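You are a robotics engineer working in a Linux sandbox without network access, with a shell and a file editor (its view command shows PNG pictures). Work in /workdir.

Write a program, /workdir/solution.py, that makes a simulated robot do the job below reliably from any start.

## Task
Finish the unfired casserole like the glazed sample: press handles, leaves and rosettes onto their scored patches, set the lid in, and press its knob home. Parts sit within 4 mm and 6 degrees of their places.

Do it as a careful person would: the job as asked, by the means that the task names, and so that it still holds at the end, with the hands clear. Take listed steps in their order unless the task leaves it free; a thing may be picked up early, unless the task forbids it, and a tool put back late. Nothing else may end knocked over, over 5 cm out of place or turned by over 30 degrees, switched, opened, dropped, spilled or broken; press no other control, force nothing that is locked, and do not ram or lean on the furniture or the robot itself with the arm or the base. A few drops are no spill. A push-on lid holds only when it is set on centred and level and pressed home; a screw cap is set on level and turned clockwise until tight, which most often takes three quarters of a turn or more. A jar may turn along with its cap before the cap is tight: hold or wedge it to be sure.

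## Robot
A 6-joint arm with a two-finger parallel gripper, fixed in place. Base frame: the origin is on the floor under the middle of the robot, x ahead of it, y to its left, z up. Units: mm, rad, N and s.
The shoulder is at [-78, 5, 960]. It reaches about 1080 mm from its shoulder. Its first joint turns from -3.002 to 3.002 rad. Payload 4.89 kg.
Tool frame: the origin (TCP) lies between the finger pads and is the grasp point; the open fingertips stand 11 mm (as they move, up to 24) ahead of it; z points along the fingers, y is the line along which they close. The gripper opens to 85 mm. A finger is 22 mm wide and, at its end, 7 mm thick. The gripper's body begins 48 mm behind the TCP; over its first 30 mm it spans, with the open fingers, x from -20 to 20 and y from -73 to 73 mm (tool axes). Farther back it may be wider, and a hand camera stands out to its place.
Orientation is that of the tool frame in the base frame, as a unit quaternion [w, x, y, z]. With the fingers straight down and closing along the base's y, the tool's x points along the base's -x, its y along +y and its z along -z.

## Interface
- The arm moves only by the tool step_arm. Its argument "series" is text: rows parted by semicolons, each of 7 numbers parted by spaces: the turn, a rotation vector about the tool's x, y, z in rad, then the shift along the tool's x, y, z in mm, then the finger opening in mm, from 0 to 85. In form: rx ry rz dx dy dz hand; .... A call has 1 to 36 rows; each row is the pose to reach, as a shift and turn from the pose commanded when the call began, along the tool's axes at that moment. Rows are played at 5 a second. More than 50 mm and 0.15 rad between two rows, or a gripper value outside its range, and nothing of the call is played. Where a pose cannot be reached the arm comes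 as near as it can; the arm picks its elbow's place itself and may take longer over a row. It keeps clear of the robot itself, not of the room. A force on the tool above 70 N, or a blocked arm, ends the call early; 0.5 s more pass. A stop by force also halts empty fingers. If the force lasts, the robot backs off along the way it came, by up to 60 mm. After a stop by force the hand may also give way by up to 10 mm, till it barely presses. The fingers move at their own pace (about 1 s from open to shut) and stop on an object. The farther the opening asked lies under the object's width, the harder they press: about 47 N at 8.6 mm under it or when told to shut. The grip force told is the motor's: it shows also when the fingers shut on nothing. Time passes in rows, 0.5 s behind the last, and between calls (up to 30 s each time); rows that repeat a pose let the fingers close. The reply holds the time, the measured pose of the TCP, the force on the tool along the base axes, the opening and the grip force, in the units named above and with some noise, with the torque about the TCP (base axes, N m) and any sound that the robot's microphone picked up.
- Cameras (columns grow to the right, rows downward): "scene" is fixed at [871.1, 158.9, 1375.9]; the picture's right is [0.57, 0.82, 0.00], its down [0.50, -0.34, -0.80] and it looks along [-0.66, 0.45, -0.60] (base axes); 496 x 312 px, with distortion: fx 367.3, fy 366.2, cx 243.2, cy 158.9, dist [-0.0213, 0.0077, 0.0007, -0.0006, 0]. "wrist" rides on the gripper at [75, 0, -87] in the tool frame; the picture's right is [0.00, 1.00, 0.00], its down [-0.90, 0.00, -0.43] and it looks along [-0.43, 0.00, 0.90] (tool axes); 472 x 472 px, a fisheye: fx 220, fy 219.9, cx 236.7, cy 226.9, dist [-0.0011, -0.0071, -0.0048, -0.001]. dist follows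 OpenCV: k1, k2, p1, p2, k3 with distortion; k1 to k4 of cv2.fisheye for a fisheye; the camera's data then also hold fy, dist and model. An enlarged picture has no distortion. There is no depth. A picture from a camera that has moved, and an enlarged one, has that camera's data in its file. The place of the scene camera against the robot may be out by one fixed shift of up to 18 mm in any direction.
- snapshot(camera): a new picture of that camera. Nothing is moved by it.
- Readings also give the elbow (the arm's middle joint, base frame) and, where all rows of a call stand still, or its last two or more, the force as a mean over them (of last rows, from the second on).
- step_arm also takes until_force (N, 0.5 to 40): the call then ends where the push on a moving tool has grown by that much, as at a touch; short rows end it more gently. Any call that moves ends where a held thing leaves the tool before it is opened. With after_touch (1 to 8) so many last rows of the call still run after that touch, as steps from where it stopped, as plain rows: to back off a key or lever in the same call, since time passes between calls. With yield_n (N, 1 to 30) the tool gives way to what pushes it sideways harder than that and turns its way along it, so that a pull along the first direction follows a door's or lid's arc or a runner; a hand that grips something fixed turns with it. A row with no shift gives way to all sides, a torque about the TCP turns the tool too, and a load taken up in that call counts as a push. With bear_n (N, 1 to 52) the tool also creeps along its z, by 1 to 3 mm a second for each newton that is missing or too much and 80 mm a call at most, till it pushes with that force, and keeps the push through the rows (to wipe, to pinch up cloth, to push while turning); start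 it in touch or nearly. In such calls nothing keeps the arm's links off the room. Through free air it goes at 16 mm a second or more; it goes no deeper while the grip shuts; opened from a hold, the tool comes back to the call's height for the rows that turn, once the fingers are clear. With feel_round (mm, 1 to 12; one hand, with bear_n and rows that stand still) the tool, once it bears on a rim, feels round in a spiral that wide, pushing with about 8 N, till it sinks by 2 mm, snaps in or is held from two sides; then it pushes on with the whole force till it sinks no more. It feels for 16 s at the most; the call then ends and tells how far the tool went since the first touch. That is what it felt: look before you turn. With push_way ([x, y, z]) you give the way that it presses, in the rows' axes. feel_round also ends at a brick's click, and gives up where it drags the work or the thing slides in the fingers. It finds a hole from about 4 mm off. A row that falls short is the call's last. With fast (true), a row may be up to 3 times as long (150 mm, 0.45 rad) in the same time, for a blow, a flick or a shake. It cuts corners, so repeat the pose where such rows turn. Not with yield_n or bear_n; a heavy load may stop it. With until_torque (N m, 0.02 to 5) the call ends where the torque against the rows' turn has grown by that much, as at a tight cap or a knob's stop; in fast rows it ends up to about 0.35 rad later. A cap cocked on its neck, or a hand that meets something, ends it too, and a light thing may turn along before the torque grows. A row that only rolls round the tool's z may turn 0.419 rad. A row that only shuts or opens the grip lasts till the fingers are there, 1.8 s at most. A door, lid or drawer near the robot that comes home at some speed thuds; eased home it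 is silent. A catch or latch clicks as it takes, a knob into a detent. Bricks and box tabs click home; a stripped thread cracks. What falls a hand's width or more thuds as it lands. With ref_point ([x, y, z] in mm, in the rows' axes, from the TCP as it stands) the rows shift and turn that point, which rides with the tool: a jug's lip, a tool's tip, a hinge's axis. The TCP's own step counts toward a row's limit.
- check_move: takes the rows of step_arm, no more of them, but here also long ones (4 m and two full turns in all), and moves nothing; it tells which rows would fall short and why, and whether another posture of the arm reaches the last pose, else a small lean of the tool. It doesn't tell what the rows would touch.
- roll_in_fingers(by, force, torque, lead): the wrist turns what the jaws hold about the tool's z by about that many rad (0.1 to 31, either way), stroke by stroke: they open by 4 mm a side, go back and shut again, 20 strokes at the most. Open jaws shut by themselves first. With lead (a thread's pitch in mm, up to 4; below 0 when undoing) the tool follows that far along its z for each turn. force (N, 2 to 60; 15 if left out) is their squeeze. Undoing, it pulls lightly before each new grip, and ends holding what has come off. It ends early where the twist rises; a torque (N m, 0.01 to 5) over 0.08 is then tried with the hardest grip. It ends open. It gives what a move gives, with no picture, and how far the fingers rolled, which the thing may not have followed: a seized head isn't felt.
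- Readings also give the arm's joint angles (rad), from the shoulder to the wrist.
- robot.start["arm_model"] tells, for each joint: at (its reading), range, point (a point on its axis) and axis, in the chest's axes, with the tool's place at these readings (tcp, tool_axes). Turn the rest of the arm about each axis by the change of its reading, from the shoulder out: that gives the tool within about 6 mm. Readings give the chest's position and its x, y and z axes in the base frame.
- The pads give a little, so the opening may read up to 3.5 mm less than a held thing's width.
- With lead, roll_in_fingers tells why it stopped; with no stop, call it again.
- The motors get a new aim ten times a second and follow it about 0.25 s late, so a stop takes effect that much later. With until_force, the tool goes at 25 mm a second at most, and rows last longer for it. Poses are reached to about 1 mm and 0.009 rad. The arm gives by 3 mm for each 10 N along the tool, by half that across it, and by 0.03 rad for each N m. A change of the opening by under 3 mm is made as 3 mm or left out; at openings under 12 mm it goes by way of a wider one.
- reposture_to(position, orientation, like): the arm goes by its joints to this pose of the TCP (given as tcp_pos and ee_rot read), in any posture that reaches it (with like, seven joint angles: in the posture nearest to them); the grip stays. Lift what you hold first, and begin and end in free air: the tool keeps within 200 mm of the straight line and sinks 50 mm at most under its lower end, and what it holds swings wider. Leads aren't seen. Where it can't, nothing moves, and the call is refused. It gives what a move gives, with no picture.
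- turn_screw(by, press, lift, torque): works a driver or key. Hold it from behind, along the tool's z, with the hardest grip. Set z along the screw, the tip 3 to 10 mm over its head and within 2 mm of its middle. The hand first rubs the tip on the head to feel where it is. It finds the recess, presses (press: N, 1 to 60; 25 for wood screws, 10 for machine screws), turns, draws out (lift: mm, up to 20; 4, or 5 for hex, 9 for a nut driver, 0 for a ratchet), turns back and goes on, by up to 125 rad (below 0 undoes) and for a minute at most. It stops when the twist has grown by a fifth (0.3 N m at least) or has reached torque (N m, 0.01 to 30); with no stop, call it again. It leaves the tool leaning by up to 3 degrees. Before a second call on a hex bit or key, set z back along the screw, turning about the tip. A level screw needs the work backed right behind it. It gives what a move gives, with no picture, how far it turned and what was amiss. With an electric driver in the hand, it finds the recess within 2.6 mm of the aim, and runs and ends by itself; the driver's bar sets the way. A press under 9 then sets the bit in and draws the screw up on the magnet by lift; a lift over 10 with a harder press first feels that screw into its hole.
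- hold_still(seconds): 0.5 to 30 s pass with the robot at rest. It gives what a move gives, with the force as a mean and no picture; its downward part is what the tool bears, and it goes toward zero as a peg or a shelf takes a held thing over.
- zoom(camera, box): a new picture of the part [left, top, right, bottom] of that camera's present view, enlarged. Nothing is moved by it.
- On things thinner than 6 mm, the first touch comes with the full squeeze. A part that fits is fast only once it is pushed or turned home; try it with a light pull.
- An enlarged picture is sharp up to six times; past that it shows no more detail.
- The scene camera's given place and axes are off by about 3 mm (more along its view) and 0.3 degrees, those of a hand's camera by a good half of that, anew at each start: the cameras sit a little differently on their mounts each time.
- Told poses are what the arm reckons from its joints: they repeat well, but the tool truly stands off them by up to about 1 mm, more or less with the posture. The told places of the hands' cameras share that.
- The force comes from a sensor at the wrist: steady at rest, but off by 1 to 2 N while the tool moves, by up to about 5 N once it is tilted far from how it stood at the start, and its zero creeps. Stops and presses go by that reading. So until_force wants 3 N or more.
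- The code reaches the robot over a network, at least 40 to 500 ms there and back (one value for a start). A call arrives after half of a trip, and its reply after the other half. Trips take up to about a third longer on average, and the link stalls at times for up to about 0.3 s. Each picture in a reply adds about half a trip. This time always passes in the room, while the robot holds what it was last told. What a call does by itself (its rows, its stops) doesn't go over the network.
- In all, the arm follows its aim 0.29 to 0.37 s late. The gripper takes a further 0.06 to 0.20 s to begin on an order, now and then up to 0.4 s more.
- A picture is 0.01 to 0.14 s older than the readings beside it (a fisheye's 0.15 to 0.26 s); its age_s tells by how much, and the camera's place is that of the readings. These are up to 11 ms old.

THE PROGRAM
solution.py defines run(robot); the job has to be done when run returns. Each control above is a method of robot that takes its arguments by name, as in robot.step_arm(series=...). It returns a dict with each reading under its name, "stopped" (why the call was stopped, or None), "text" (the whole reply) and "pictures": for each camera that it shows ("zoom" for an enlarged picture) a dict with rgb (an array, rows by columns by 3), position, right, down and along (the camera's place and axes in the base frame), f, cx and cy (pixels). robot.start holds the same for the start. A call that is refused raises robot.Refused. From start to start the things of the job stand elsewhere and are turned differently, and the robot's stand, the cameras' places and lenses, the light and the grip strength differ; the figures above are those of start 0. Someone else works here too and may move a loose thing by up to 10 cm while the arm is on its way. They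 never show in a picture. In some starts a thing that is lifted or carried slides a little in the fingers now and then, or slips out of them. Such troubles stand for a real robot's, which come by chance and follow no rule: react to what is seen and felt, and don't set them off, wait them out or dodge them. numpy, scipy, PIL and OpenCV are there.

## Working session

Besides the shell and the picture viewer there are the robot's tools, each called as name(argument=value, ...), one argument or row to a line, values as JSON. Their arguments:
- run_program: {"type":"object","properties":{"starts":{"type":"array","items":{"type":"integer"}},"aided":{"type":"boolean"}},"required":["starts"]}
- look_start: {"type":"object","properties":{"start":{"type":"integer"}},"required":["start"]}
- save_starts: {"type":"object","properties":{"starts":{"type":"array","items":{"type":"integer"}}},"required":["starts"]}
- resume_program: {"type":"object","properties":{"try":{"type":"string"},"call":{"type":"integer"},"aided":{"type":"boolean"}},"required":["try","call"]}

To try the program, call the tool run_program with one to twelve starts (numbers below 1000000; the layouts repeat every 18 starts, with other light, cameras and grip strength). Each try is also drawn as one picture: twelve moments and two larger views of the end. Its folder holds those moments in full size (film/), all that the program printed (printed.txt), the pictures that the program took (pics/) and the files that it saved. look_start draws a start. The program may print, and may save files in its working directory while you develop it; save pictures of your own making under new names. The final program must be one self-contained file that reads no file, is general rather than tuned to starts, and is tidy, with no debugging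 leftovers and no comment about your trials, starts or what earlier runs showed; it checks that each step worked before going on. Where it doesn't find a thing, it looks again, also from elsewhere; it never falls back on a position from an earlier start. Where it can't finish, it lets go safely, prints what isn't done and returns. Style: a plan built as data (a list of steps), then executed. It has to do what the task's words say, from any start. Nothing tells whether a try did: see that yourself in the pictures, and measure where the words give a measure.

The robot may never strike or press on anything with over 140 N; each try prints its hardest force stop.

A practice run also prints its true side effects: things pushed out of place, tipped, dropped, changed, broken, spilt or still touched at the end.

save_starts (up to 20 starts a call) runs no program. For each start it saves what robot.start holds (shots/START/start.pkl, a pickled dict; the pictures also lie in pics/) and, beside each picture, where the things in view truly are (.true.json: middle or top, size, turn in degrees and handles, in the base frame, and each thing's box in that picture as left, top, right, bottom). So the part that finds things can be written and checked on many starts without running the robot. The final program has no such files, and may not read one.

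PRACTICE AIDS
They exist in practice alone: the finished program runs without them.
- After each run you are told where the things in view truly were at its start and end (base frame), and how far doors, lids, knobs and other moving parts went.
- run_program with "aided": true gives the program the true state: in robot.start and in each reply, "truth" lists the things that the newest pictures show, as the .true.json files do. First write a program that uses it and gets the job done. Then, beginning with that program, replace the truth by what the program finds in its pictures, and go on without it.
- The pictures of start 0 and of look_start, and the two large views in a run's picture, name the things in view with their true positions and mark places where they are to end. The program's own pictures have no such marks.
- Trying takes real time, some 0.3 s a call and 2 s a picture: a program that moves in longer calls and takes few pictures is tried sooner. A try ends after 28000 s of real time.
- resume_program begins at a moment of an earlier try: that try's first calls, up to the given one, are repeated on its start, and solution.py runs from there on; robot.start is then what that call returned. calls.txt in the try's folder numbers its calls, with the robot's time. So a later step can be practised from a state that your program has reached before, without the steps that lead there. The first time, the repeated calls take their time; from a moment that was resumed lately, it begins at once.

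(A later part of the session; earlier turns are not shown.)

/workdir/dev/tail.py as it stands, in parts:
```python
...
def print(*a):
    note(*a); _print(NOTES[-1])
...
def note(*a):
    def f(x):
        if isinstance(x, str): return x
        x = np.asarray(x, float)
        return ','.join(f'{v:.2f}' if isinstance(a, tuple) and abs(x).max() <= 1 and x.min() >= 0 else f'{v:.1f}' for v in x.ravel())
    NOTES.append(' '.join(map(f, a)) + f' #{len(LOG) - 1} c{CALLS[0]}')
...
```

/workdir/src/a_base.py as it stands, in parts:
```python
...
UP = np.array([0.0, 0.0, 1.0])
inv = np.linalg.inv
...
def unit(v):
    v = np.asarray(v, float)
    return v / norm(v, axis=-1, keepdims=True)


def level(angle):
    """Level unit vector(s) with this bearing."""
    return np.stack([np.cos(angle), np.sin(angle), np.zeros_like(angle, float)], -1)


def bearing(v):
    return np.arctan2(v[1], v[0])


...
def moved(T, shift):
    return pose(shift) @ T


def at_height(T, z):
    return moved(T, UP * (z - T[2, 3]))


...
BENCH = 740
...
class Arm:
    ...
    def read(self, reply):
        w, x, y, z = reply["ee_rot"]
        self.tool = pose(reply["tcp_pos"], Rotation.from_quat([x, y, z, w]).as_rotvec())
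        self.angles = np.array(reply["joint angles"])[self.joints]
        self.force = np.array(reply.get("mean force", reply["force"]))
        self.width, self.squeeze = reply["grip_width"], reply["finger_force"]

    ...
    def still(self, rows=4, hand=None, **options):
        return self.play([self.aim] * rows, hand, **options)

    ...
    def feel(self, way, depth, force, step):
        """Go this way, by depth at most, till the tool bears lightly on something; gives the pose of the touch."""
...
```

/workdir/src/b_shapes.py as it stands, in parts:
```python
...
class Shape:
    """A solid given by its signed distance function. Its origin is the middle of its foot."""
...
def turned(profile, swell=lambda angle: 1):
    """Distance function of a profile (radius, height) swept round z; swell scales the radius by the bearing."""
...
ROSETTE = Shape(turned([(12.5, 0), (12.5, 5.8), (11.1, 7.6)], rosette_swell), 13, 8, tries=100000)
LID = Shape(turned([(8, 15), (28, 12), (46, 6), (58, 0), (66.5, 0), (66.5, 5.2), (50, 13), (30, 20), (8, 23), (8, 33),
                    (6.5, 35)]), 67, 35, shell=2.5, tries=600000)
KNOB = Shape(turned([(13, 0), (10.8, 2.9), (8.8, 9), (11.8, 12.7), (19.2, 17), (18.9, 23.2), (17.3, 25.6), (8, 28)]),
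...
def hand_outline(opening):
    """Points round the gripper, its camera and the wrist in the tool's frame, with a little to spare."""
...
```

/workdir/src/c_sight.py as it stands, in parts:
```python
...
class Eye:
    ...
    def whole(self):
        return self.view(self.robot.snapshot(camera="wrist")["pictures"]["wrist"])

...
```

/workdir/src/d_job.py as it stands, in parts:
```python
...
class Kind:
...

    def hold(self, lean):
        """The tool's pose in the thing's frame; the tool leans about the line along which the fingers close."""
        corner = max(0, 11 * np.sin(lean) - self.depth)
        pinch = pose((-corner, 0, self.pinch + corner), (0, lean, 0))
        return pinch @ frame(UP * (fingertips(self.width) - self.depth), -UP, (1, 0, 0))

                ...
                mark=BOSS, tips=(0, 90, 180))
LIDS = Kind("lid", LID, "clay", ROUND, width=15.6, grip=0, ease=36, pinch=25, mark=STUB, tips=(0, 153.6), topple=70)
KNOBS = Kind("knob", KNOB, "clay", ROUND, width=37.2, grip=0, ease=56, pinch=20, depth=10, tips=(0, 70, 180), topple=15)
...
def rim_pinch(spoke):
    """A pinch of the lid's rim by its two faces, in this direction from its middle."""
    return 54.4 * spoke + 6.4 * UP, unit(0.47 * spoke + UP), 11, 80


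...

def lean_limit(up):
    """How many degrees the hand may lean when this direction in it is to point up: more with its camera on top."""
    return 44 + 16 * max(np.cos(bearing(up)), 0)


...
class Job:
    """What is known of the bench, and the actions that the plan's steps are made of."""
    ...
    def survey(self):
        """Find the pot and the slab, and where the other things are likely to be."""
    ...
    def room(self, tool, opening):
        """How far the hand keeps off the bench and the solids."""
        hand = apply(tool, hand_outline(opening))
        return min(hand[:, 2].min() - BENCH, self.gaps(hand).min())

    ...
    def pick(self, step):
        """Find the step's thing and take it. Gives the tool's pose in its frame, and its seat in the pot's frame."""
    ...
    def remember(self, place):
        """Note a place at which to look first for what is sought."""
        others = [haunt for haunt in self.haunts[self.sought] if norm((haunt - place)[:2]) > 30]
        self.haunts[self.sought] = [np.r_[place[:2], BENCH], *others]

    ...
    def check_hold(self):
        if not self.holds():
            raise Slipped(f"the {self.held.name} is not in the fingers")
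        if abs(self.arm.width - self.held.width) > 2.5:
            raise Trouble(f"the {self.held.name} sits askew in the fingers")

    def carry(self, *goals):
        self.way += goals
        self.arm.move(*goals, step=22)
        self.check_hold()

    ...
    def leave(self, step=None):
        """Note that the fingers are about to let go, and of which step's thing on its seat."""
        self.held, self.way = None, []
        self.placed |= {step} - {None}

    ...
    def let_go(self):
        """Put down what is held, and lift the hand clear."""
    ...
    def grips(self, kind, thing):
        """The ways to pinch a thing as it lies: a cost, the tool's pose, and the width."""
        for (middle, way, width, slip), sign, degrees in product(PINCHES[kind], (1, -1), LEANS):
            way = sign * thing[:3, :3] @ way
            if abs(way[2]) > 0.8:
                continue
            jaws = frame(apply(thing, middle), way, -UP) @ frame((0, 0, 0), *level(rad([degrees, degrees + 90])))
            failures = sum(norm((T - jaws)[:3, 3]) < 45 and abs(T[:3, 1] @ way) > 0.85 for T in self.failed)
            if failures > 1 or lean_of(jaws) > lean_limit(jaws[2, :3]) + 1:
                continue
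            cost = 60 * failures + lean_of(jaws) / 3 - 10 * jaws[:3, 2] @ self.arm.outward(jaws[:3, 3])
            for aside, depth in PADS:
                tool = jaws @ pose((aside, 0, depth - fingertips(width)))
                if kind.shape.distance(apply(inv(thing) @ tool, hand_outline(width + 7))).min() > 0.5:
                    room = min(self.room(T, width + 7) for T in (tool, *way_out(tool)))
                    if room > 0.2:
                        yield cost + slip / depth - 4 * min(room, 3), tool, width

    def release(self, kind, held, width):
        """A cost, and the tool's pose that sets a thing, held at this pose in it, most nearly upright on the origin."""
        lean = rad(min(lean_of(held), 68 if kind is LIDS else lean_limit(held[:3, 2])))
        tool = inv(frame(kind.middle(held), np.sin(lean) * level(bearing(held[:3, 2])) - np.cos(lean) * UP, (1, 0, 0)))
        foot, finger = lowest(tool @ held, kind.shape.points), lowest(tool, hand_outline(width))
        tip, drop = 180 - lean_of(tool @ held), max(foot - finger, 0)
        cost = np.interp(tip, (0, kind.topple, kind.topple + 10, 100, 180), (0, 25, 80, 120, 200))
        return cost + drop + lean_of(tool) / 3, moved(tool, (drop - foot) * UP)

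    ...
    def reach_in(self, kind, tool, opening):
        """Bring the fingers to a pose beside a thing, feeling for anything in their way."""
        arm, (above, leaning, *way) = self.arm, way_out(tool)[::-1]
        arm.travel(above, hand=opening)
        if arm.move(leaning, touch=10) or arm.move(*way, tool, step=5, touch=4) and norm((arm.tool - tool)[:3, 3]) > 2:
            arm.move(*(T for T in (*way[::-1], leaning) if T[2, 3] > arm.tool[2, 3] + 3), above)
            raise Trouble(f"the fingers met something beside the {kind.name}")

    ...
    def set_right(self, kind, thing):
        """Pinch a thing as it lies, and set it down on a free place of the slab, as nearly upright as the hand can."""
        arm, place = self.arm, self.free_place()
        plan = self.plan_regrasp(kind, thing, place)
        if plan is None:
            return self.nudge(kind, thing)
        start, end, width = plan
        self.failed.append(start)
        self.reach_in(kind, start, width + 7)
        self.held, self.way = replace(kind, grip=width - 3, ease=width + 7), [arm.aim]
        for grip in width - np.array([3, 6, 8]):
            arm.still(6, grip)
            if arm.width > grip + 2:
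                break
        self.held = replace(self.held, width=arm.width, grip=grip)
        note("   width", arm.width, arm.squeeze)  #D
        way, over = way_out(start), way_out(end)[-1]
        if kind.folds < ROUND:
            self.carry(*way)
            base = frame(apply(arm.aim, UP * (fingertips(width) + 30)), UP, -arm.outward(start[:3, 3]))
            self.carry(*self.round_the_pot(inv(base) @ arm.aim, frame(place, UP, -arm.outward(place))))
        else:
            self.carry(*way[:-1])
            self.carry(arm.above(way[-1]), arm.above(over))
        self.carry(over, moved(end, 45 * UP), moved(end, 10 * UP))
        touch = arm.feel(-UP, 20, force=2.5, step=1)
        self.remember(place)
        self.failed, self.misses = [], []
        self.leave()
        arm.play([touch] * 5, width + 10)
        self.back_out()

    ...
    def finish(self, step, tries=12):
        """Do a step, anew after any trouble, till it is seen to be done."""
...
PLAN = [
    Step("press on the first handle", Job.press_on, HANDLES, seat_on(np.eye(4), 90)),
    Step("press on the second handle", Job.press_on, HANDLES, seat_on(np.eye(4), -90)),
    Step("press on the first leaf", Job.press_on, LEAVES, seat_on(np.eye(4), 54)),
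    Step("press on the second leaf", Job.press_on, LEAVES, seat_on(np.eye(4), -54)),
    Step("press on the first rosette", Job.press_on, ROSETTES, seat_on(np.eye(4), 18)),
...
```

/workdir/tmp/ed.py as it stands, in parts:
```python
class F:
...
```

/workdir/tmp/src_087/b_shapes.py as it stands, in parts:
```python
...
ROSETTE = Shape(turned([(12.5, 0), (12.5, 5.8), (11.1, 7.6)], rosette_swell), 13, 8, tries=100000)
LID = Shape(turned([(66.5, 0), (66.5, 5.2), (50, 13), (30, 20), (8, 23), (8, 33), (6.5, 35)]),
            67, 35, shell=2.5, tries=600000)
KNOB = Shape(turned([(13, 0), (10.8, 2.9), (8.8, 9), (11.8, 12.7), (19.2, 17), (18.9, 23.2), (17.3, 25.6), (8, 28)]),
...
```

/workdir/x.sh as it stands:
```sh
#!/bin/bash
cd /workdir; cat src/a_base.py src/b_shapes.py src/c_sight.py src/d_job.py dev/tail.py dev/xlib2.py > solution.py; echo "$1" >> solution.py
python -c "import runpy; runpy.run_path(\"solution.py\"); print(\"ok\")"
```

resume_program(
  try="100_start82",
  call=337,
  aided=true,
)

```text
start 82: the program ran to its end; ended at 788 s after 21 calls; force stops 0; side effects: none; picture: runs/102_start82/film.png
truly, at the start (base frame, mm): loop handle middle [555.0, 568.0, 780.0], turned 41.0 degrees; loop handle middle [607.0, 508.0, 780.0], turned 41.0 degrees; clay leaf middle [494.0, 516.0, 769.0], turned -49.0 degrees; clay leaf middle [546.0, 455.0, 769.0], turned -49.0 degrees; clay rosette middle [434.0, 464.0, 769.0], turned -49.0 degrees; clay rosette middle [486.0, 403.0, 769.0], turned -49.0 degrees; knobless lid middle [301.0, 934.0, 757.0], turned 103.0 degrees; clay knob middle [143.0, 748.0, 754.0], turned -154.0 degrees
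truly, at the end (base frame, mm): loop handle middle [314.0, 745.0, 844.0], turned 45.0 degrees; loop handle middle [452.0, 604.0, 843.0], turned 45.0 degrees; clay leaf middle [397.0, 586.0, 836.0], turned -171.0 degrees; clay rosette middle [342.0, 594.0, 836.0], turned 63.0 degrees; knobless lid middle [538.0, 468.0, 784.0], turned 129.0 degrees; clay knob middle [143.0, 748.0, 754.0], turned -154.0 degrees; slate slab middle [520.0, 486.0, 752.0], turned -49.0 degrees; unfired casserole middle [383.0, 675.0, 803.0], turned -45.0 degrees; red tape gun middle [704.0, 342.0, 769.0], turned 55.0 degrees
[[ 8.000e-02  7.000e-01  7.100e-01  4.897e+02]
 [ 9.200e-01 -3.200e-01  2.200e-01  4.960e+02]
 [ 3.800e-01  6.300e-01 -6.700e-01  8.296e+02]
 [ 0.000e+00  0.000e+00  0.000e+00  1.000e+00]]
open w 17.7 f 0.0 F [ 0.2 -0.3  0.9] centre in tool [-39.4  14.1  58.7] tilt 154 z 784.0
shut w 0.0 f 31.3 F [ 0.4 -0.3  1. ] centre in tool [-39.6  14.5  58.5] tilt 154 z 784.0
10 w 0.0 f 31.3 F [ 0.5 -0.2  0.8] centre in tool [-43.6   8.   65.5] tilt 154 z 784.0
60 w 0.0 f 31.1 F [ 0.8 -0.4  0.3] centre in tool [-63.1 -23.4  99.4] tilt 154 z 784.0
wait w 0.0 f 30.7 F [ 0.8 -0.5  0.2] centre in tool [-63.2 -23.5  99.2] tilt 154 z 784.0
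```

```bash
cd /workdir && ls runs/102_start82/pics | head -30 && python - <<'E'
import cv2,glob,numpy as np
f=sorted(glob.glob('runs/102_start82/pics/*.png'))
print(f[:8])
w=[x for x in f if 'wrist' in x]; z=[x for x in f if 'zoom' in x]
ims=[cv2.resize(cv2.imread(x),(600,600),interpolation=cv2.INTER_CUBIC) for x in (w[2],w[4])]
zs=[cv2.resize(cv2.imread(x),(600,456)) for x in z[:2]]
cv2.imwrite('tmp/m.png',np.vstack([np.hstack(ims),np.hstack(zs)]))
E
```

```text
387_scene.json
387_scene.png
388_wrist.json
388_wrist.png
389_wrist.json
389_wrist.png
390_wrist.json
390_wrist.png
391_zoom.json
391_zoom.png
393_wrist.json
393_wrist.png
394_wrist.json
394_wrist.png
395_zoom.json
395_zoom.png
397_wrist.json
397_wrist.png
398_wrist.json
398_wrist.png
399_zoom.json
399_zoom.png
401_wrist.json
401_wrist.png
402_wrist.json
402_wrist.png
403_zoom.json
403_zoom.png
405_wrist.json
405_wrist.png
['runs/102_start82/pics/387_scene.png', 'runs/102_start82/pics/388_wrist.png', 'runs/102_start82/pics/389_wrist.png', 'runs/102_start82/pics/390_wrist.png', 'runs/102_start82/pics/391_zoom.png', 'runs/102_start82/pics/393_wrist.png', 'runs/102_start82/pics/394_wrist.png', 'runs/102_start82/pics/395_zoom.png']
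```

View /workdir/tmp/m.png

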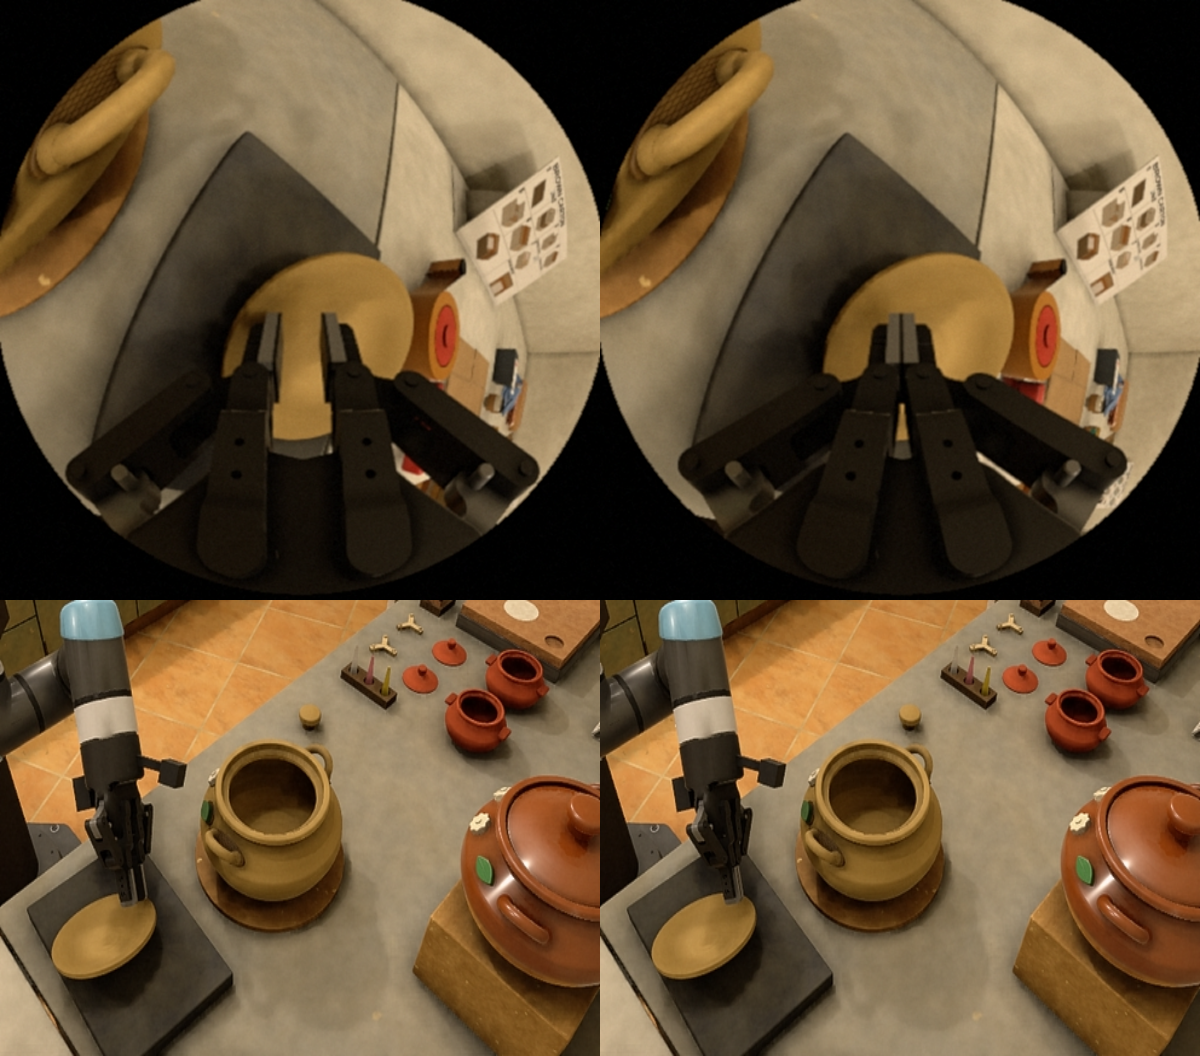

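```bash
cd /workdir && cat tmp/ed.py && cp -r src tmp/src_102 && cd tmp && cat > e103.py <<'E'
from ed import *
b=F('b_shapes.py') if False else None
E
cd /workdir && python - <<'E'
def rep(p,a,b):
    s=open(p).read(); assert s.count(a)==1,(a,s.count(a)); open(p,'w').write(s.replace(a,b))
B,D='src/b_shapes.py','src/d_job.py'
rep(B,'''LID = Shape(turned([(8, 15), (28, 12), (46, 6), (58, 0), (66.5, 0), (66.5, 5.2), (50, 13), (30, 20), (8, 23), (8, 33),
                    (6.5, 35)]), 67, 35, shell=2.5, tries=600000)''','''LID = Shape(turned([(66.5, 0), (66.5, 5.2), (50, 13), (30, 20), (8, 23), (8, 33), (6.5, 35)]),
            67, 35, shell=2.5, tries=600000)''')
rep(D,'''    def hold(self, lean):''','''    @property
    def spare(self):
        """How much wider than a pinch the fingers open when it has fallen."""
        return max(self.ease - self.width, 7)

    def hold(self, lean):''')
rep(D,'tips=(0, 153.6), topple=70)','tips=(0, 154), topple=75)')
rep(D,'return 54.4 * spoke + 6.4 * UP, unit(0.47 * spoke + UP), 11, 80','return 54.3 * spoke + 3.8 * UP, unit(0.47 * spoke + UP), 13, 80')
rep(D,'hand_outline(width + 7))).min() > 0.5','hand_outline(width + kind.spare))).min() > 0.5')
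rep(D,'self.room(T, width + 7) for','self.room(T, width + kind.spare) for')
rep(D,'68 if kind is LIDS else lean_limit','lean_limit')
rep(D,'''        self.reach_in(kind, start, width + 7)
        self.held, self.way = replace(kind, grip=width - 3, ease=width + 7), [arm.aim]
        for grip in width - np.array([3, 6, 8]):''','''        self.reach_in(kind, start, width + kind.spare)
        self.held, self.way = replace(kind, grip=width - 3, ease=width + kind.spare), [arm.aim]
        for grip in width - np.array([3, 6, 8]) if kind.grip else [0]:''')
rep(D,'''        self.carry(over, moved(end, 45 * UP), moved(end, 10 * UP))
        touch = arm.feel(-UP, 20, force=2.5, step=1)''','''        self.carry(over, moved(end, 45 * UP), moved(end, 1.4 * kind.spare * UP))
        self.eye.whole(); self.robot.snapshot(camera="scene")  #D
        touch = arm.feel(-UP, 3.5 * kind.spare, force=2.5, step=1)
        note("   down", (touch - end)[2, 3])  #D''')
E
./x.sh 'def body(j): again(j, range(6), 6, 7, tries=3)'
```

```text
class F:
    def __init__(s,p): s.p='/workdir/'+p; s.s=open(s.p).read()
    def __enter__(s): return s
    def __exit__(s,t,*a):
        if t is None: open(s.p,'w').write(s.s)
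    def rep(s,a,b):
        assert s.s.count(a)==1,(s.s.count(a),a); s.s=s.s.replace(a,b)
    def cut(s,a,b,new):
        i=s.s.index(a); j=s.s.index(b,i); s.s=s.s[:i]+new+s.s[j:]
ok
```

resume_program(
  try="097_start82",
  call=231,
)

```text
start 82: the program ran to its end; ended at 844 s after 139 calls; force stops 0; side effects: none; picture: runs/103_start82/film.png
truly, at the start (base frame, mm): loop handle middle [555.0, 568.0, 780.0], turned 41.0 degrees; loop handle middle [607.0, 508.0, 780.0], turned 41.0 degrees; clay leaf middle [494.0, 516.0, 769.0], turned -49.0 degrees; clay leaf middle [546.0, 455.0, 769.0], turned -49.0 degrees; clay rosette middle [434.0, 464.0, 769.0], turned -49.0 degrees; clay rosette middle [486.0, 403.0, 769.0], turned -49.0 degrees; knobless lid middle [301.0, 934.0, 757.0], turned 103.0 degrees; clay knob middle [143.0, 748.0, 754.0], turned -154.0 degrees
truly, at the end (base frame, mm): loop handle middle [314.0, 745.0, 844.0], turned 45.0 degrees; loop handle middle [452.0, 604.0, 843.0], turned 45.0 degrees; clay leaf middle [294.0, 688.0, 836.0], turned -99.0 degrees; clay leaf middle [397.0, 585.0, 836.0], turned -171.0 degrees; clay rosette middle [302.0, 633.0, 836.0], turned 27.0 degrees; clay rosette middle [342.0, 594.0, 836.0], turned 63.0 degrees; knobless lid middle [383.0, 675.0, 873.0], turned -19.0 degrees; clay knob middle [383.0, 675.0, 893.0], turned -164.0 degrees; unfired casserole middle [383.0, 675.0, 803.0], turned -45.0 degrees; slate slab middle [520.0, 486.0, 752.0], turned -49.0 degrees; glazed sample middle [527.0, 986.0, 929.0], turned -45.0 degrees
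set the lid in: the lid sits askew in the fingers #22 c42
```

```bash
cd /workdir && cut -c1-170 runs/103_start82/notes.txt
```

```text
survey 0.81,0.33,0.78,0.44 #1 c2
   lid 334.0,975.7 415.0,255.7 #1 c2
   knob 145.0,747.7 82.0,879.7 #1 c2
pot 381.5,674.5 -135.0 mount -1.1,-1.4,0.3 0.82,0.83,0.86 #5 c11
   check 2.4,0.1,0.0,0.0 0.74,1.00 #7 c14
   check 2.1,-1.4,0.0,0.0 0.80,1.00 #9 c17
   locate lid 312.3,941.5,757.1 154.5 1.00 1.00,0.99,1.00 #21 c32
   regrasp 434.0 49.2 lean 0.00 -44.0 w 13.0 tip 70.9 room 20.9 #22 c34
   width 10.9 39.1 #22 c39
set the lid in: the lid sits askew in the fingers #22 c42
   check -2.5,3.6,0.0,0.0 0.58,1.00 #24 c52
   check 2.1,-1.7,0.0,0.0 0.82,1.00 #26 c55
   locate lid 315.2,949.6,756.4 154.1 1.00 1.00,1.00,1.00 #37 c69
   regrasp 462.0 109.1 lean 0.00 -44.0 w 13.0 tip 71.2 room 30.7 #38 c71
   width 11.6 38.9 #38 c76
   down -5.4 #39 c85
   found lid 558.3,463.3,765.0 0.00 #41 c91
lid at 557.6,463.2,765.0 lean 0.00 16.0 39.3 #43 c96
   in hand 0.1,0.1,0.8,-0.0,0.4 #44 c98
   touch -0.0,-0.3,0.8 #45 c103
   check -0.5,-0.3,0.0,0.0 0.96,0.96 #47 c108
   found knob 143.2,747.5,740.0 0.00 #49 c112
knob at 142.9,748.0,740.0 lean 0.00 37.7 37.9 #51 c117
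   in hand 0.4,0.0,0.3,-0.0,0.2 #52 c119
   lid -0.1,-0.2 #54 c121
   touch -0.3,0.1,2.5 #54 c125
      heard: snap #54 c131
   snap 21.7 #54 c131
   check -0.4,-0.2,0.0,-0.0 0.88,1.00 #56 c137
```

View /workdir/runs/103_start82/film.png

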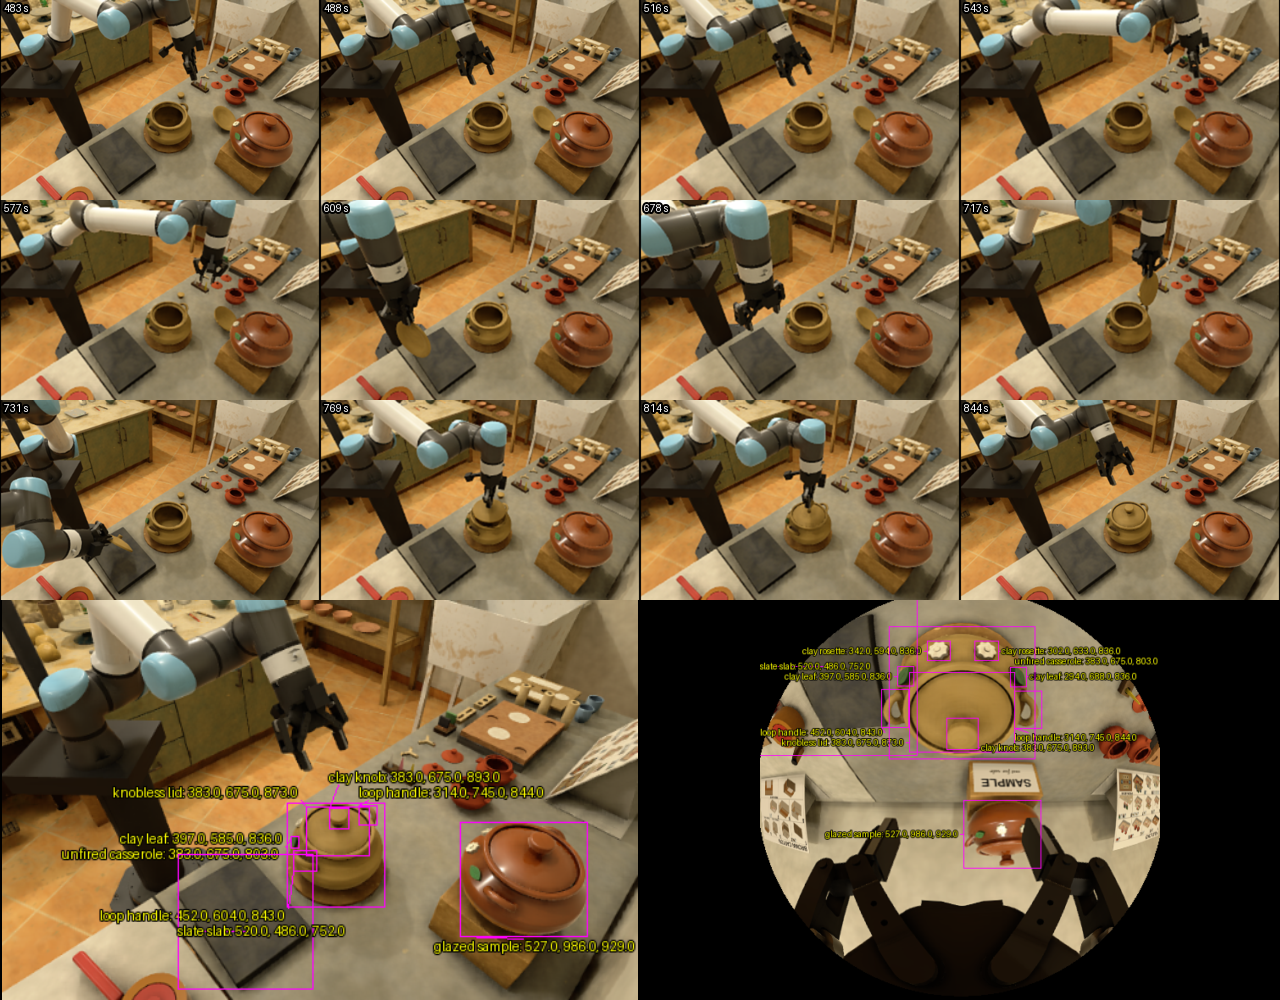

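```bash
cd /workdir && grep -h "slipped\|not in the fingers" runs/0[4-9]*/printed.txt | sed 's/ #.*//' | sort | uniq -c | sort -rn | head -20; cat dn.sh; python - <<'E'
def rep(p,a,b):
    s=open(p).read(); assert s.count(a)==1,(a,s.count(a)); open(p,'w').write(s.replace(a,b))
D='src/d_job.py'
rep(D,'self.held.width) > 2.5:','self.held.width) > max(2.5, self.held.spare / 4):')
E
cat > dev/flip.py <<'E'
def _run(robot):
    """lay the lid down on its back by hand, then let the job go on"""
    job = Job(robot); job.survey(); arm = job.arm; step = PLAN[6]; job.sought = LIDS
    rng = np.random.default_rng(int(job.pot[0, 3] * 1000))
    hold, seat = job.pick(step)
    thing = arm.aim @ inv(hold)
    side = level(bearing(thing[:3, 3] - job.pot[:3, 3]) + rng.uniform(-0.5, 0.5))
    over = at_height(thing, BENCH + 150)
    end = over.copy(); end[:3, 3] = job.pot[:3, 3] + side * rng.uniform(95, 115) + UP * rng.uniform(132, 150)
    job.carry(over @ hold, end @ hold)
    job.leave()
    with suppress(Slipped): arm.still(12, 50)
    job.remember(end[:3, 3]); job.let_go()
    for i in STEPS:
        note('=====', PLAN[i].text, 'OK' if job.finish(PLAN[i], 9) else 'FAILED')
    job.let_go()
def print(*a): note(*a)
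E
cat src/a_base.py src/b_shapes.py src/c_sight.py src/d_job.py dev/tail.py > solution.py; echo "STEPS=[6]" >> solution.py; cat dev/flip.py >> solution.py
```

```text
     11 set the lid in: it slipped out of the fingers
      4 press on the second leaf: it slipped out of the fingers
      4 press on the second handle: it slipped out of the fingers
      3 press on the second rosette: it slipped out of the fingers
      3 press on the second handle: the handle is not in the fingers
      1 press on the second rosette: the rosette is not in the fingers
      1 press on the first leaf: it slipped out of the fingers
      1 press on the first handle: the handle is not in the fingers
python tmp/dn.py $1 ${2:-40} all | grep -E "##|RG|nudge|FAILED|!" | sed -E 's/ e-?[0-9.]+,-?[0-9.]+,-?[0-9.]+//g; s/ m[0-9.]+//g' | cut -c1-${3:-600}
```

run_program(
  starts=[100,101,102,103,104,105],
  aided=true,
)

```text
start 100: the program ran to its end; ended at 1436 s after 495 calls; force stops 0; side effects: none; picture: runs/104_start100/film.png
truly, at the start (base frame, mm): loop handle middle [555.0, 568.0, 780.0], turned 41.0 degrees; loop handle middle [607.0, 508.0, 780.0], turned 41.0 degrees; clay leaf middle [494.0, 516.0, 769.0], turned -49.0 degrees; clay leaf middle [546.0, 455.0, 769.0], turned -49.0 degrees; clay rosette middle [434.0, 464.0, 769.0], turned -49.0 degrees; clay rosette middle [486.0, 403.0, 769.0], turned -49.0 degrees; knobless lid middle [301.0, 934.0, 757.0], turned 103.0 degrees; clay knob middle [143.0, 748.0, 754.0], turned -154.0 degrees; white witness cone middle [33.0, 839.0, 774.0], turned -45.0 degrees; pink witness cone middle [58.0, 864.0, 774.0], turned -45.0 degrees; unfired casserole middle [385.0, 675.0, 803.0], turned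 -45.0 degrees; dark cone rack middle [57.0, 863.0, 748.0], turned 45.0 degrees; yellow witness cone middle [84.0, 890.0, 774.0], turned -45.0 degrees; three-point stilt middle [-44.0, 911.0, 746.0], turned -45.0 degrees
truly, at the end (base frame, mm): loop handle middle [555.0, 568.0, 780.0], turned 41.0 degrees; loop handle middle [607.0, 508.0, 780.0], turned 41.0 degrees; clay leaf middle [512.0, 526.0, 769.0], turned 3.0 degrees; clay rosette middle [434.0, 465.0, 769.0], turned -49.0 degrees; knobless lid middle [500.0, 444.0, 790.0], turned -91.0 degrees; clay knob middle [143.0, 748.0, 754.0], turned -154.0 degrees; white witness cone middle [33.0, 839.0, 774.0], turned -45.0 degrees; pink witness cone middle [58.0, 864.0, 774.0], turned -45.0 degrees; three-point stilt middle [-44.0, 911.0, 746.0], turned -45.0 degrees; dark cone rack middle [57.0, 863.0, 748.0], turned 45.0 degrees
truly, parts that move: brown carton left top flap turns from 90 (shut) to 0 (open) degrees: 0 at the start, 0 to 0 on the way, 0 at the end; brown carton left wall turns from 90 (shut) to 0 (open) degrees: 2 at the start, 2 to 2 on the way, 2 at the end; brown carton left bottom flap turns from 90 (shut) to 0 (open) degrees: 0 at the start, 0 to 0 on the way, 0 at the end; brown carton front bottom flap turns from 90 (shut) to 0 (open) degrees: 0 at the start, 0 to 0 on the way, 0 at the end; brown carton front top flap turns from 90 (shut) to 0 (open) degrees: 0 at the start, 0 to 0 on the way, 0 at the end; brown carton back bottom flap turns from 90 (shut) to 0 (open) degrees: 0 at the start, 0 to 0 on the way, 0 at the end

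start 101: the program ran to its end; ended at 1462 s after 485 calls; force stops 0; side effects: none; picture: runs/104_start101/film.png
truly, at the start (base frame, mm): loop handle middle [449.0, 622.0, 780.0], turned 45.0 degrees; loop handle middle [507.0, 566.0, 780.0], turned 45.0 degrees; clay leaf middle [393.0, 565.0, 769.0], turned -45.0 degrees; clay leaf middle [450.0, 509.0, 769.0], turned -45.0 degrees; clay rosette middle [337.0, 508.0, 769.0], turned -45.0 degrees; clay rosette middle [394.0, 452.0, 769.0], turned -45.0 degrees; knobless lid middle [66.0, 824.0, 757.0], turned -137.0 degrees; clay knob middle [231.0, 955.0, 754.0], turned -113.0 degrees; red tape gun middle [598.0, 377.0, 769.0], turned 55.0 degrees; slate slab middle [422.0, 537.0, 752.0], turned -45.0 degrees; brown carton left bottom flap middle [684.0, 140.0, 748.0], turned to 0.0 degrees (shut 90.0, open 0.0); brown carton left wall middle [739.0, 195.0, 748.0], turned to 2.0 degrees (shut 90.0, open 0.0); brown carton front bottom flap middle [699.0, 119.0, 742.0], turned to 0.0 degrees (shut 90.0, open 0.0)
truly, at the end (base frame, mm): loop handle middle [449.0, 622.0, 780.0], turned 45.0 degrees; loop handle middle [507.0, 566.0, 780.0], turned 45.0 degrees; clay rosette middle [337.0, 508.0, 769.0], turned -44.0 degrees; knobless lid middle [393.0, 511.0, 790.0], turned 160.0 degrees; clay knob middle [231.0, 955.0, 754.0], turned -113.0 degrees; white witness cone middle [-73.0, 874.0, 774.0], turned -45.0 degrees; pink witness cone middle [-48.0, 900.0, 774.0], turned -45.0 degrees; yellow witness cone middle [-22.0, 925.0, 774.0], turned -45.0 degrees; dark cone rack middle [-49.0, 898.0, 748.0], turned 45.0 degrees; three-point stilt middle [-150.0, 946.0, 746.0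], turned -45.0 degrees; little red lid middle [-74.0, 1001.0, 753.0], turned -45.0 degrees; little red pot middle [52.0, 1066.0, 769.0], turned -45.0 degrees; three-point stilt middle [-213.0, 1010.0, 746.0], turned -45.0 degrees; unfired casserole middle [279.0, 711.0, 803.0], turned -45.0 degrees; little red lid middle [-145.0, 1071.0, 753.0], turned -45.0 degrees
truly, parts that move: brown carton left bottom flap turns from 90 (shut) to 0 (open) degrees: 0 at the start, 0 to 0 on the way, 0 at the end; brown carton left wall turns from 90 (shut) to 0 (open) degrees: 2 at the start, 2 to 2 on the way, 2 at the end; brown carton front bottom flap turns from 90 (shut) to 0 (open) degrees: 0 at the start, 0 to 0 on the way, 0 at the end; brown carton left top flap turns from 90 (shut) to 0 (open) degrees: 0 at the start, 0 to 0 on the way, 0 at the end; brown carton front top flap turns from 90 (shut) to 0 (open) degrees: 0 at the start, 0 to 0 on the way, 0 at the end

start 102: the program ran to its end; ended at 1964 s after 653 calls; force stops 0; side effects: none; picture: runs/104_start102/film.png
truly, at the start (base frame, mm): loop handle middle [497.0, 464.0, 780.0], turned 44.0 degrees; loop handle middle [552.0, 407.0, 780.0], turned 44.0 degrees; clay leaf middle [439.0, 409.0, 769.0], turned -46.0 degrees; clay leaf middle [495.0, 351.0, 769.0], turned -46.0 degrees; clay rosette middle [382.0, 353.0, 769.0], turned -46.0 degrees; clay rosette middle [437.0, 296.0, 769.0], turned -46.0 degrees; knobless lid middle [277.0, 818.0, 757.0], turned 151.0 degrees; clay knob middle [201.0, 676.0, 754.0], turned -179.0 degrees; red tape gun middle [668.0, 235.0, 769.0], turned 55.0 degrees; brown carton left bottom flap middle [755.0, -2.0, 748.0], turned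 to 0.0 degrees (shut 90.0, open 0.0); brown carton front bottom flap middle [770.0, -22.0, 742.0], turned to 0.0 degrees (shut 90.0, open 0.0); brown carton left wall middle [810.0, 53.0, 748.0], turned to 2.0 degrees (shut 90.0, open 0.0); brown carton middle [827.0, 35.0, 742.0], turned -45.0 degrees; brown carton left top flap middle [864.0, 108.0, 748.0], turned to 0.0 degrees (shut 90.0, open 0.0); slate slab middle [467.0, 380.0, 752.0], turned -46.0 degrees
truly, at the end (base frame, mm): loop handle middle [497.0, 464.0, 780.0], turned 44.0 degrees; loop handle middle [552.0, 407.0, 780.0], turned 44.0 degrees; clay leaf middle [439.0, 409.0, 769.0], turned -46.0 degrees; clay leaf middle [495.0, 351.0, 769.0], turned -46.0 degrees; clay rosette middle [382.0, 353.0, 769.0], turned -46.0 degrees; clay rosette middle [437.0, 296.0, 769.0], turned -46.0 degrees; knobless lid middle [295.0, 674.0, 807.0], turned -171.0 degrees; clay knob middle [201.0, 676.0, 754.0], turned -179.0 degrees; white witness cone middle [-3.0, 733.0, 774.0], turned -45.0 degrees; three-point stilt middle [-79.0, 805.0, 746.0], turned -45.0 degrees; dark cone rack middle [21.0, 757.0, 748.0], turned 45.0 degrees; three-point stilt middle [-143.0, 868.0, 746.0], turned -45.0 degrees
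truly, parts that move: brown carton left bottom flap turns from 90 (shut) to 0 (open) degrees: 0 at the start, 0 to 0 on the way, 0 at the end; brown carton front bottom flap turns from 90 (shut) to 0 (open) degrees: 0 at the start, 0 to 0 on the way, 0 at the end; brown carton left wall turns from 90 (shut) to 0 (open) degrees: 2 at the start, 2 to 2 on the way, 2 at the end; brown carton left top flap turns from 90 (shut) to 0 (open) degrees: 0 at the start, 0 to 0 on the way, 0 at the end; brown carton front top flap turns from 90 (shut) to 0 (open) degrees: 0 at the start, 0 to 0 on the way, 0 at the end; brown carton back bottom flap turns from 90 (shut) to 0 (open) degrees: 0 at the start, 0 to 0 on the way, 0 at the end; brown carton back top flap turns from 90 (shut) to 0 (open) degrees: 0 at the start, 0 to 0 on the way, 0 at the end

start 103: the program ran to its end; ended at 1458 s after 495 calls; force stops 1, the hardest at 70 N; side effects: none; picture: runs/104_start103/film.png
truly, at the start (base frame, mm): loop handle middle [444.0, 605.0, 780.0], turned 45.0 degrees; loop handle middle [500.0, 548.0, 780.0], turned 45.0 degrees; clay leaf middle [387.0, 548.0, 769.0], turned -45.0 degrees; clay leaf middle [444.0, 491.0, 769.0], turned -45.0 degrees; clay rosette middle [331.0, 491.0, 769.0], turned -45.0 degrees; clay rosette middle [387.0, 435.0, 769.0], turned -45.0 degrees; knobless lid middle [164.0, 916.0, 757.0], turned 65.0 degrees; clay knob middle [57.0, 639.0, 754.0], turned -125.0 degrees; red tape gun middle [562.0, 342.0, 769.0], turned 55.0 degrees; slate slab middle [416.0, 520.0, 752.0], turned -45.0 degrees; unfired casserole middle [244.0, 675.0, 803.0], turned -45.0 degrees
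truly, at the end (base frame, mm): loop handle middle [444.0, 605.0, 780.0], turned 45.0 degrees; loop handle middle [500.0, 548.0, 780.0], turned 45.0 degrees; clay leaf middle [387.0, 548.0, 769.0], turned -45.0 degrees; clay leaf middle [444.0, 491.0, 769.0], turned -45.0 degrees; clay rosette middle [331.0, 491.0, 769.0], turned -45.0 degrees; clay rosette middle [387.0, 435.0, 769.0], turned -45.0 degrees; knobless lid middle [274.0, 850.0, 759.0], turned -96.0 degrees; clay knob middle [57.0, 639.0, 754.0], turned -125.0 degrees; white witness cone middle [-109.0, 839.0, 774.0], turned -45.0 degrees; pink witness cone middle [-83.0, 864.0, 774.0], turned -45.0 degrees; three-point stilt middle [-185.0, 911.0, 746.0], turned -45.0 degrees; dark cone rack middle [-85.0, 863.0, 748.0], turned 45.0 degrees

start 104: the program ran to its end; ended at 1505 s after 573 calls; force stops 0; side effects: none; picture: runs/104_start104/film.png
truly, at the start (base frame, mm): loop handle middle [507.0, 522.0, 780.0], turned 43.0 degrees; loop handle middle [561.0, 464.0, 780.0], turned 43.0 degrees; clay leaf middle [448.0, 467.0, 769.0], turned -47.0 degrees; clay leaf middle [503.0, 409.0, 769.0], turned -47.0 degrees; clay rosette middle [390.0, 412.0, 769.0], turned -47.0 degrees; clay rosette middle [445.0, 354.0, 769.0], turned -47.0 degrees; knobless lid middle [233.0, 861.0, 757.0], turned -110.0 degrees; clay knob middle [56.0, 659.0, 754.0], turned -39.0 degrees; unfired casserole middle [315.0, 605.0, 803.0], turned -45.0 degrees; slate slab middle [476.0, 438.0, 752.0], turned -47.0 degrees
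truly, at the end (base frame, mm): loop handle middle [507.0, 522.0, 780.0], turned 43.0 degrees; loop handle middle [562.0, 464.0, 780.0], turned 43.0 degrees; clay rosette middle [388.0, 412.0, 769.0], turned -48.0 degrees; knobless lid middle [450.0, 411.0, 790.0], turned -134.0 degrees; clay knob middle [56.0, 659.0, 754.0], turned -39.0 degrees; white witness cone middle [-38.0, 768.0, 774.0], turned -45.0 degrees; pink witness cone middle [-13.0, 794.0, 774.0], turned -45.0 degrees
truly, parts that move: brown carton left top flap turns from 90 (shut) to 0 (open) degrees: 0 at the start, 0 to 0 on the way, 0 at the end; brown carton left wall turns from 90 (shut) to 0 (open) degrees: 2 at the start, 2 to 2 on the way, 2 at the end; brown carton left bottom flap turns from 90 (shut) to 0 (open) degrees: 0 at the start, 0 to 0 on the way, 0 at the end; brown carton front bottom flap turns from 90 (shut) to 0 (open) degrees: 0 at the start, 0 to 0 on the way, 0 at the end; brown carton front top flap turns from 90 (shut) to 0 (open) degrees: 0 at the start, 0 to 0 on the way, 0 at the end; brown carton back wall turns from 90 (shut) to 0 (open) degrees: 178 at the start, 178 to 178 on the way, 178 at the end; brown carton back bottom flap turns from 90 (shut) to 0 (open) degrees: 0 at the start, 0 to 0 on the way, 0 at the end; brown carton back top flap turns from 90 (shut) to 0 (open) degrees: 0 at the start, 0 to 0 on the way, 0 at the end

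start 105: the program ran to its end; ended at 696 s after 297 calls; force stops 0; side effects: none; picture: runs/104_start105/film.png
truly, at the start (base frame, mm): loop handle middle [558.0, 583.0, 780.0], turned 46.0 degrees; loop handle middle [615.0, 527.0, 780.0], turned 46.0 degrees; clay leaf middle [502.0, 525.0, 769.0], turned -44.0 degrees; clay leaf middle [559.0, 470.0, 769.0], turned -44.0 degrees; clay rosette middle [446.0, 468.0, 769.0], turned -44.0 degrees; clay rosette middle [504.0, 412.0, 769.0], turned -44.0 degrees; knobless lid middle [162.0, 774.0, 757.0], turned 59.0 degrees; clay knob middle [311.0, 534.0, 754.0], turned -57.0 degrees; unfired casserole middle [385.0, 675.0, 803.0], turned -45.0 degrees; slate slab middle [531.0, 497.0, 752.0], turned -44.0 degrees
truly, at the end (base frame, mm): loop handle middle [558.0, 583.0, 780.0], turned 46.0 degrees; loop handle middle [615.0, 527.0, 780.0], turned 46.0 degrees; clay leaf middle [502.0, 525.0, 769.0], turned -44.0 degrees; clay leaf middle [562.0, 470.0, 769.0], turned -46.0 degrees; clay rosette middle [446.0, 468.0, 769.0], turned -44.0 degrees; clay rosette middle [509.0, 408.0, 769.0], turned -46.0 degrees; knobless lid middle [571.0, 397.0, 779.0], turned -139.0 degrees; clay knob middle [311.0, 534.0, 754.0], turned -57.0 degrees; slate slab middle [531.0, 497.0, 752.0], turned -44.0 degrees; unfired casserole middle [385.0, 675.0, 803.0], turned -45.0 degrees; red tape gun middle [704.0, 342.0, 769.0], turned 55.0 degrees
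truly, parts that move: brown carton left bottom flap turns from 90 (shut) to 0 (open) degrees: 0 at the start, 0 to 0 on the way, 0 at the end; brown carton left wall turns from 90 (shut) to 0 (open) degrees: 2 at the start, 2 to 2 on the way, 2 at the end; brown carton left top flap turns from 90 (shut) to 0 (open) degrees: 0 at the start, 0 to 0 on the way, 0 at the end; brown carton front bottom flap turns from 90 (shut) to 0 (open) degrees: 0 at the start, 0 to 0 on the way, 0 at the end; brown carton back wall turns from 90 (shut) to 0 (open) degrees: 178 at the start, 178 to 178 on the way, 178 at the end; brown carton back top flap turns from 90 (shut) to 0 (open) degrees: 0 at the start, 0 to 0 on the way, 0 at the end; brown carton front top flap turns from 90 (shut) to 0 (open) degrees: 0 at the start, 0 to 0 on the way, 0 at the end
```

```bash
cd /workdir && for s in 100 102 103 105; do echo "== $s"; grep -v "check\|^survey\|^pot\|^   lid\|^   knob" runs/104_start$s/notes.txt | cut -c1-130 | head -22; done; grep -l "lid in: it slipped" runs/0[4-9]*/printed.txt | tr '\n' ' '
```

```text
== 100
   found lid 299.3,933.7,740.0 0.00 #7 c14
lid at 300.2,934.4,740.0 lean 20.0 15.6 44.2 #9 c19
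   locate lid 238.9,860.1,757.2 154.3 1.00 1.00,1.00,1.00 #19 c36
   regrasp 480.0 57.2 lean 48.6 -44.0 w 13.0 tip 70.0 room 34.1 #20 c38
   width 12.4 44.6 #20 c43
   down -4.8 #21 c53
   locate lid 440.8,531.9,782.5 13.6 1.1 0.98,0.97,0.97 #31 c70
   regrasp 228.0 -3.0 lean 0.00 13.2 w 15.6 tip 0.00 room 21.0 #32 c73
   width 16.0 45.3 #32 c77
   down 9.0 #33 c85
   locate lid 498.6,444.7,760.5 179.7 0.74 0.99,1.00,1.00 #43 c103
set the lid in: the lid can be neither pinched nor pushed as it lies #44 c105
   locate lid 498.6,444.6,760.5 179.8 0.74 1.00,0.99,1.00 #58 c126
set the lid in: the lid can be neither pinched nor pushed as it lies #59 c128
   locate lid 498.6,444.5,760.6 179.7 0.75 1.00,1.00,1.00 #72 c148
set the lid in: the lid can be neither pinched nor pushed as it lies #73 c150
   locate lid 498.5,444.6,760.4 179.7 0.74 0.98,1.00,1.00 #86 c170
set the lid in: the lid can be neither pinched nor pushed as it lies #87 c172
   locate lid 498.7,444.5,760.9 179.8 0.75 0.99,1.00,1.00 #101 c193
set the lid in: the lid can be neither pinched nor pushed as it lies #102 c195
   locate lid 498.7,444.7,760.7 179.6 0.75 0.99,1.00,1.00 #115 c215
set the lid in: the lid can be neither pinched nor pushed as it lies #116 c217
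== 102
   found lid 276.6,818.8,740.0 0.00 #7 c14
lid at 277.2,818.6,740.0 lean 0.00 15.8 39.0 #9 c19
   locate lid 320.9,634.1,747.2 43.6 0.53 0.78,0.59,0.17 #24 c43
   locate lid 475.3,907.4,768.3 126.7 0.41 0.73,0.39,0.12 #26 c48
   locate lid 474.4,894.3,765.5 134.5 0.41 0.70,0.41,0.11 #28 c52
   locate lid 76.0,405.7,753.3 119.7 0.38 0.70,0.30,0.15 #37 c76
   locate lid 270.0,191.8,766.0 13.5 0.22 0.56,0.26,0.13 #50 c93
   locate lid -28.2,427.0,758.1 25.3 0.17 0.49,0.10,0.22 #52 c99
   locate lid 454.6,545.9,758.5 107.0 0.56 0.58,0.40,0.55 #76 c128
   locate lid 534.8,396.3,758.1 18.3 -0.2 0.48,0.20,0.31 #78 c134
   locate lid 312.7,499.4,766.9 166.8 0.62 0.69 #92 c153
   locate lid 287.7,542.2,762.5 25.9 0.45 0.43,0.66 #93 c155
   locate lid 387.2,477.3,764.3 162.8 0.67 0.76 #100 c164
   locate lid 396.0,506.9,768.0 164.6 0.26 0.67,0.06,0.31 #102 c169
   locate lid 345.1,509.6,749.8 29.0 0.51 0.67,0.23,0.80 #104 c175
   locate lid 395.1,480.3,787.5 167.4 0.19 0.68,0.08,0.01 #106 c181
   locate lid 279.5,555.8,759.3 163.7 0.55 0.69 #112 c190
   locate lid 284.9,561.1,783.1 17.1 0.49 0.72,0.24 #113 c193
   locate lid 285.7,565.0,758.5 22.8 0.43 0.86,0.62 #114 c195
set the lid in: no loose lid was found #114 c195
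   locate lid 329.1,597.0,797.4 143.9 0.36 0.47,0.36 #125 c212
   locate lid 358.4,613.6,748.7 41.8 0.21 0.83,0.19 #126 c215
== 103
   found lid 164.1,916.8,740.0 0.00 #7 c14
lid at 164.3,916.8,740.0 lean 10.0 16.0 37.3 #9 c19
   locate lid 273.7,850.8,758.3 154.0 0.96 1.00,0.99,0.87 #18 c36
   nudge 180.0 0.00 2.5 0.00 -50.0 #19 c38
set the lid in: the arm fell short #19 c40
   locate lid 273.8,850.9,758.3 154.2 0.97 1.00,0.99,0.91 #34 c64
   nudge 180.0 0.00 2.5 0.00 -50.0 #35 c66
set the lid in: the arm fell short #35 c68
   locate lid 273.6,850.9,758.3 154.3 0.97 1.00,0.96,0.94 #51 c93
   nudge 180.0 0.00 2.5 0.00 -50.0 #52 c95
set the lid in: the arm was stopped: stopped in row 15: the force on the tool passed its limit at 70 N (the readings are from afte
   locate lid 273.7,850.9,758.4 154.3 0.96 1.00,0.97,0.92 #69 c123
   nudge 180.0 0.00 2.5 0.00 -50.0 #70 c125
set the lid in: the arm fell short #70 c127
   locate lid 273.8,851.0,758.2 154.2 0.96 1.00,0.97,0.92 #85 c151
   nudge 180.0 0.00 2.5 0.00 -50.0 #86 c153
set the lid in: the arm fell short #86 c155
   locate lid 273.7,850.7,758.5 154.2 0.97 1.00,0.98,0.92 #102 c181
   nudge 180.0 0.00 2.5 0.00 -50.0 #103 c183
set the lid in: the fingers met something beside the lid #103 c188
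   locate lid 273.6,850.9,758.3 154.4 0.98 1.00,0.98,0.95 #118 c212
   locate lid 452.6,1001.6,773.1 136.0 0.35 0.57,0.36,0.11 #120 c218
== 105
   found lid 162.2,774.1,740.0 0.00 #7 c14
lid at 161.5,774.2,740.0 lean 0.00 15.6 37.9 #9 c19
   locate lid 157.2,712.0,756.7 179.8 1.00 0.99,1.00,1.00 #18 c36
   nudge -12.0 0.00 2.5 0.00 -50.0 #19 c38
set the lid in: the fingers met something beside the lid #19 c43
   locate lid 148.8,713.4,757.9 154.1 1.00 0.99,1.00,1.00 #35 c68
   regrasp 171.0 52.3 lean -43.0 -44.0 w 13.0 tip 71.2 room 18.7 #36 c70
   width 12.3 38.0 #36 c74
set the lid in: it slipped out of the fingers #36 c75
   locate lid 169.7,694.4,756.8 179.9 1.00 0.99,1.00,1.00 #51 c101
   nudge 0.00 0.00 2.5 0.00 -50.0 #52 c104
set the lid in: the fingers met something beside the lid #52 c109
   locate lid 161.5,695.0,757.6 153.6 1.00 0.99,1.00,1.00 #68 c134
   regrasp 114.0 59.3 lean 0.00 -44.0 w 13.0 tip 68.5 room 8.9 #69 c137
   width 14.0 37.8 #69 c142
   down -3.8 #70 c152
   locate lid 563.5,404.6,751.0 160.3 0.89 0.99,0.99,0.98 #81 c171
set the lid in: the lid can be neither pinched nor pushed as it lies #82 c173
   locate lid 563.5,404.6,751.2 160.3 0.89 0.99,0.98,0.99 #96 c195
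set the lid in: the lid can be neither pinched nor pushed as it lies #97 c197
   locate lid 563.5,404.7,751.0 160.3 0.89 0.99,1.00,0.99 #112 c220
set the lid in: the lid can be neither pinched nor pushed as it lies #113 c222
runs/062_start23/printed.txt runs/071_start31/printed.txt runs/078_start40/printed.txt runs/079_start45/printed.txt runs/087_start60/printed.txt runs/087_start65/printed.txt runs/093_start73/printed.txt runs/093_start75/printed.txt runs/094_start101/printed.txt runs/097_start82/printed.txt 
```

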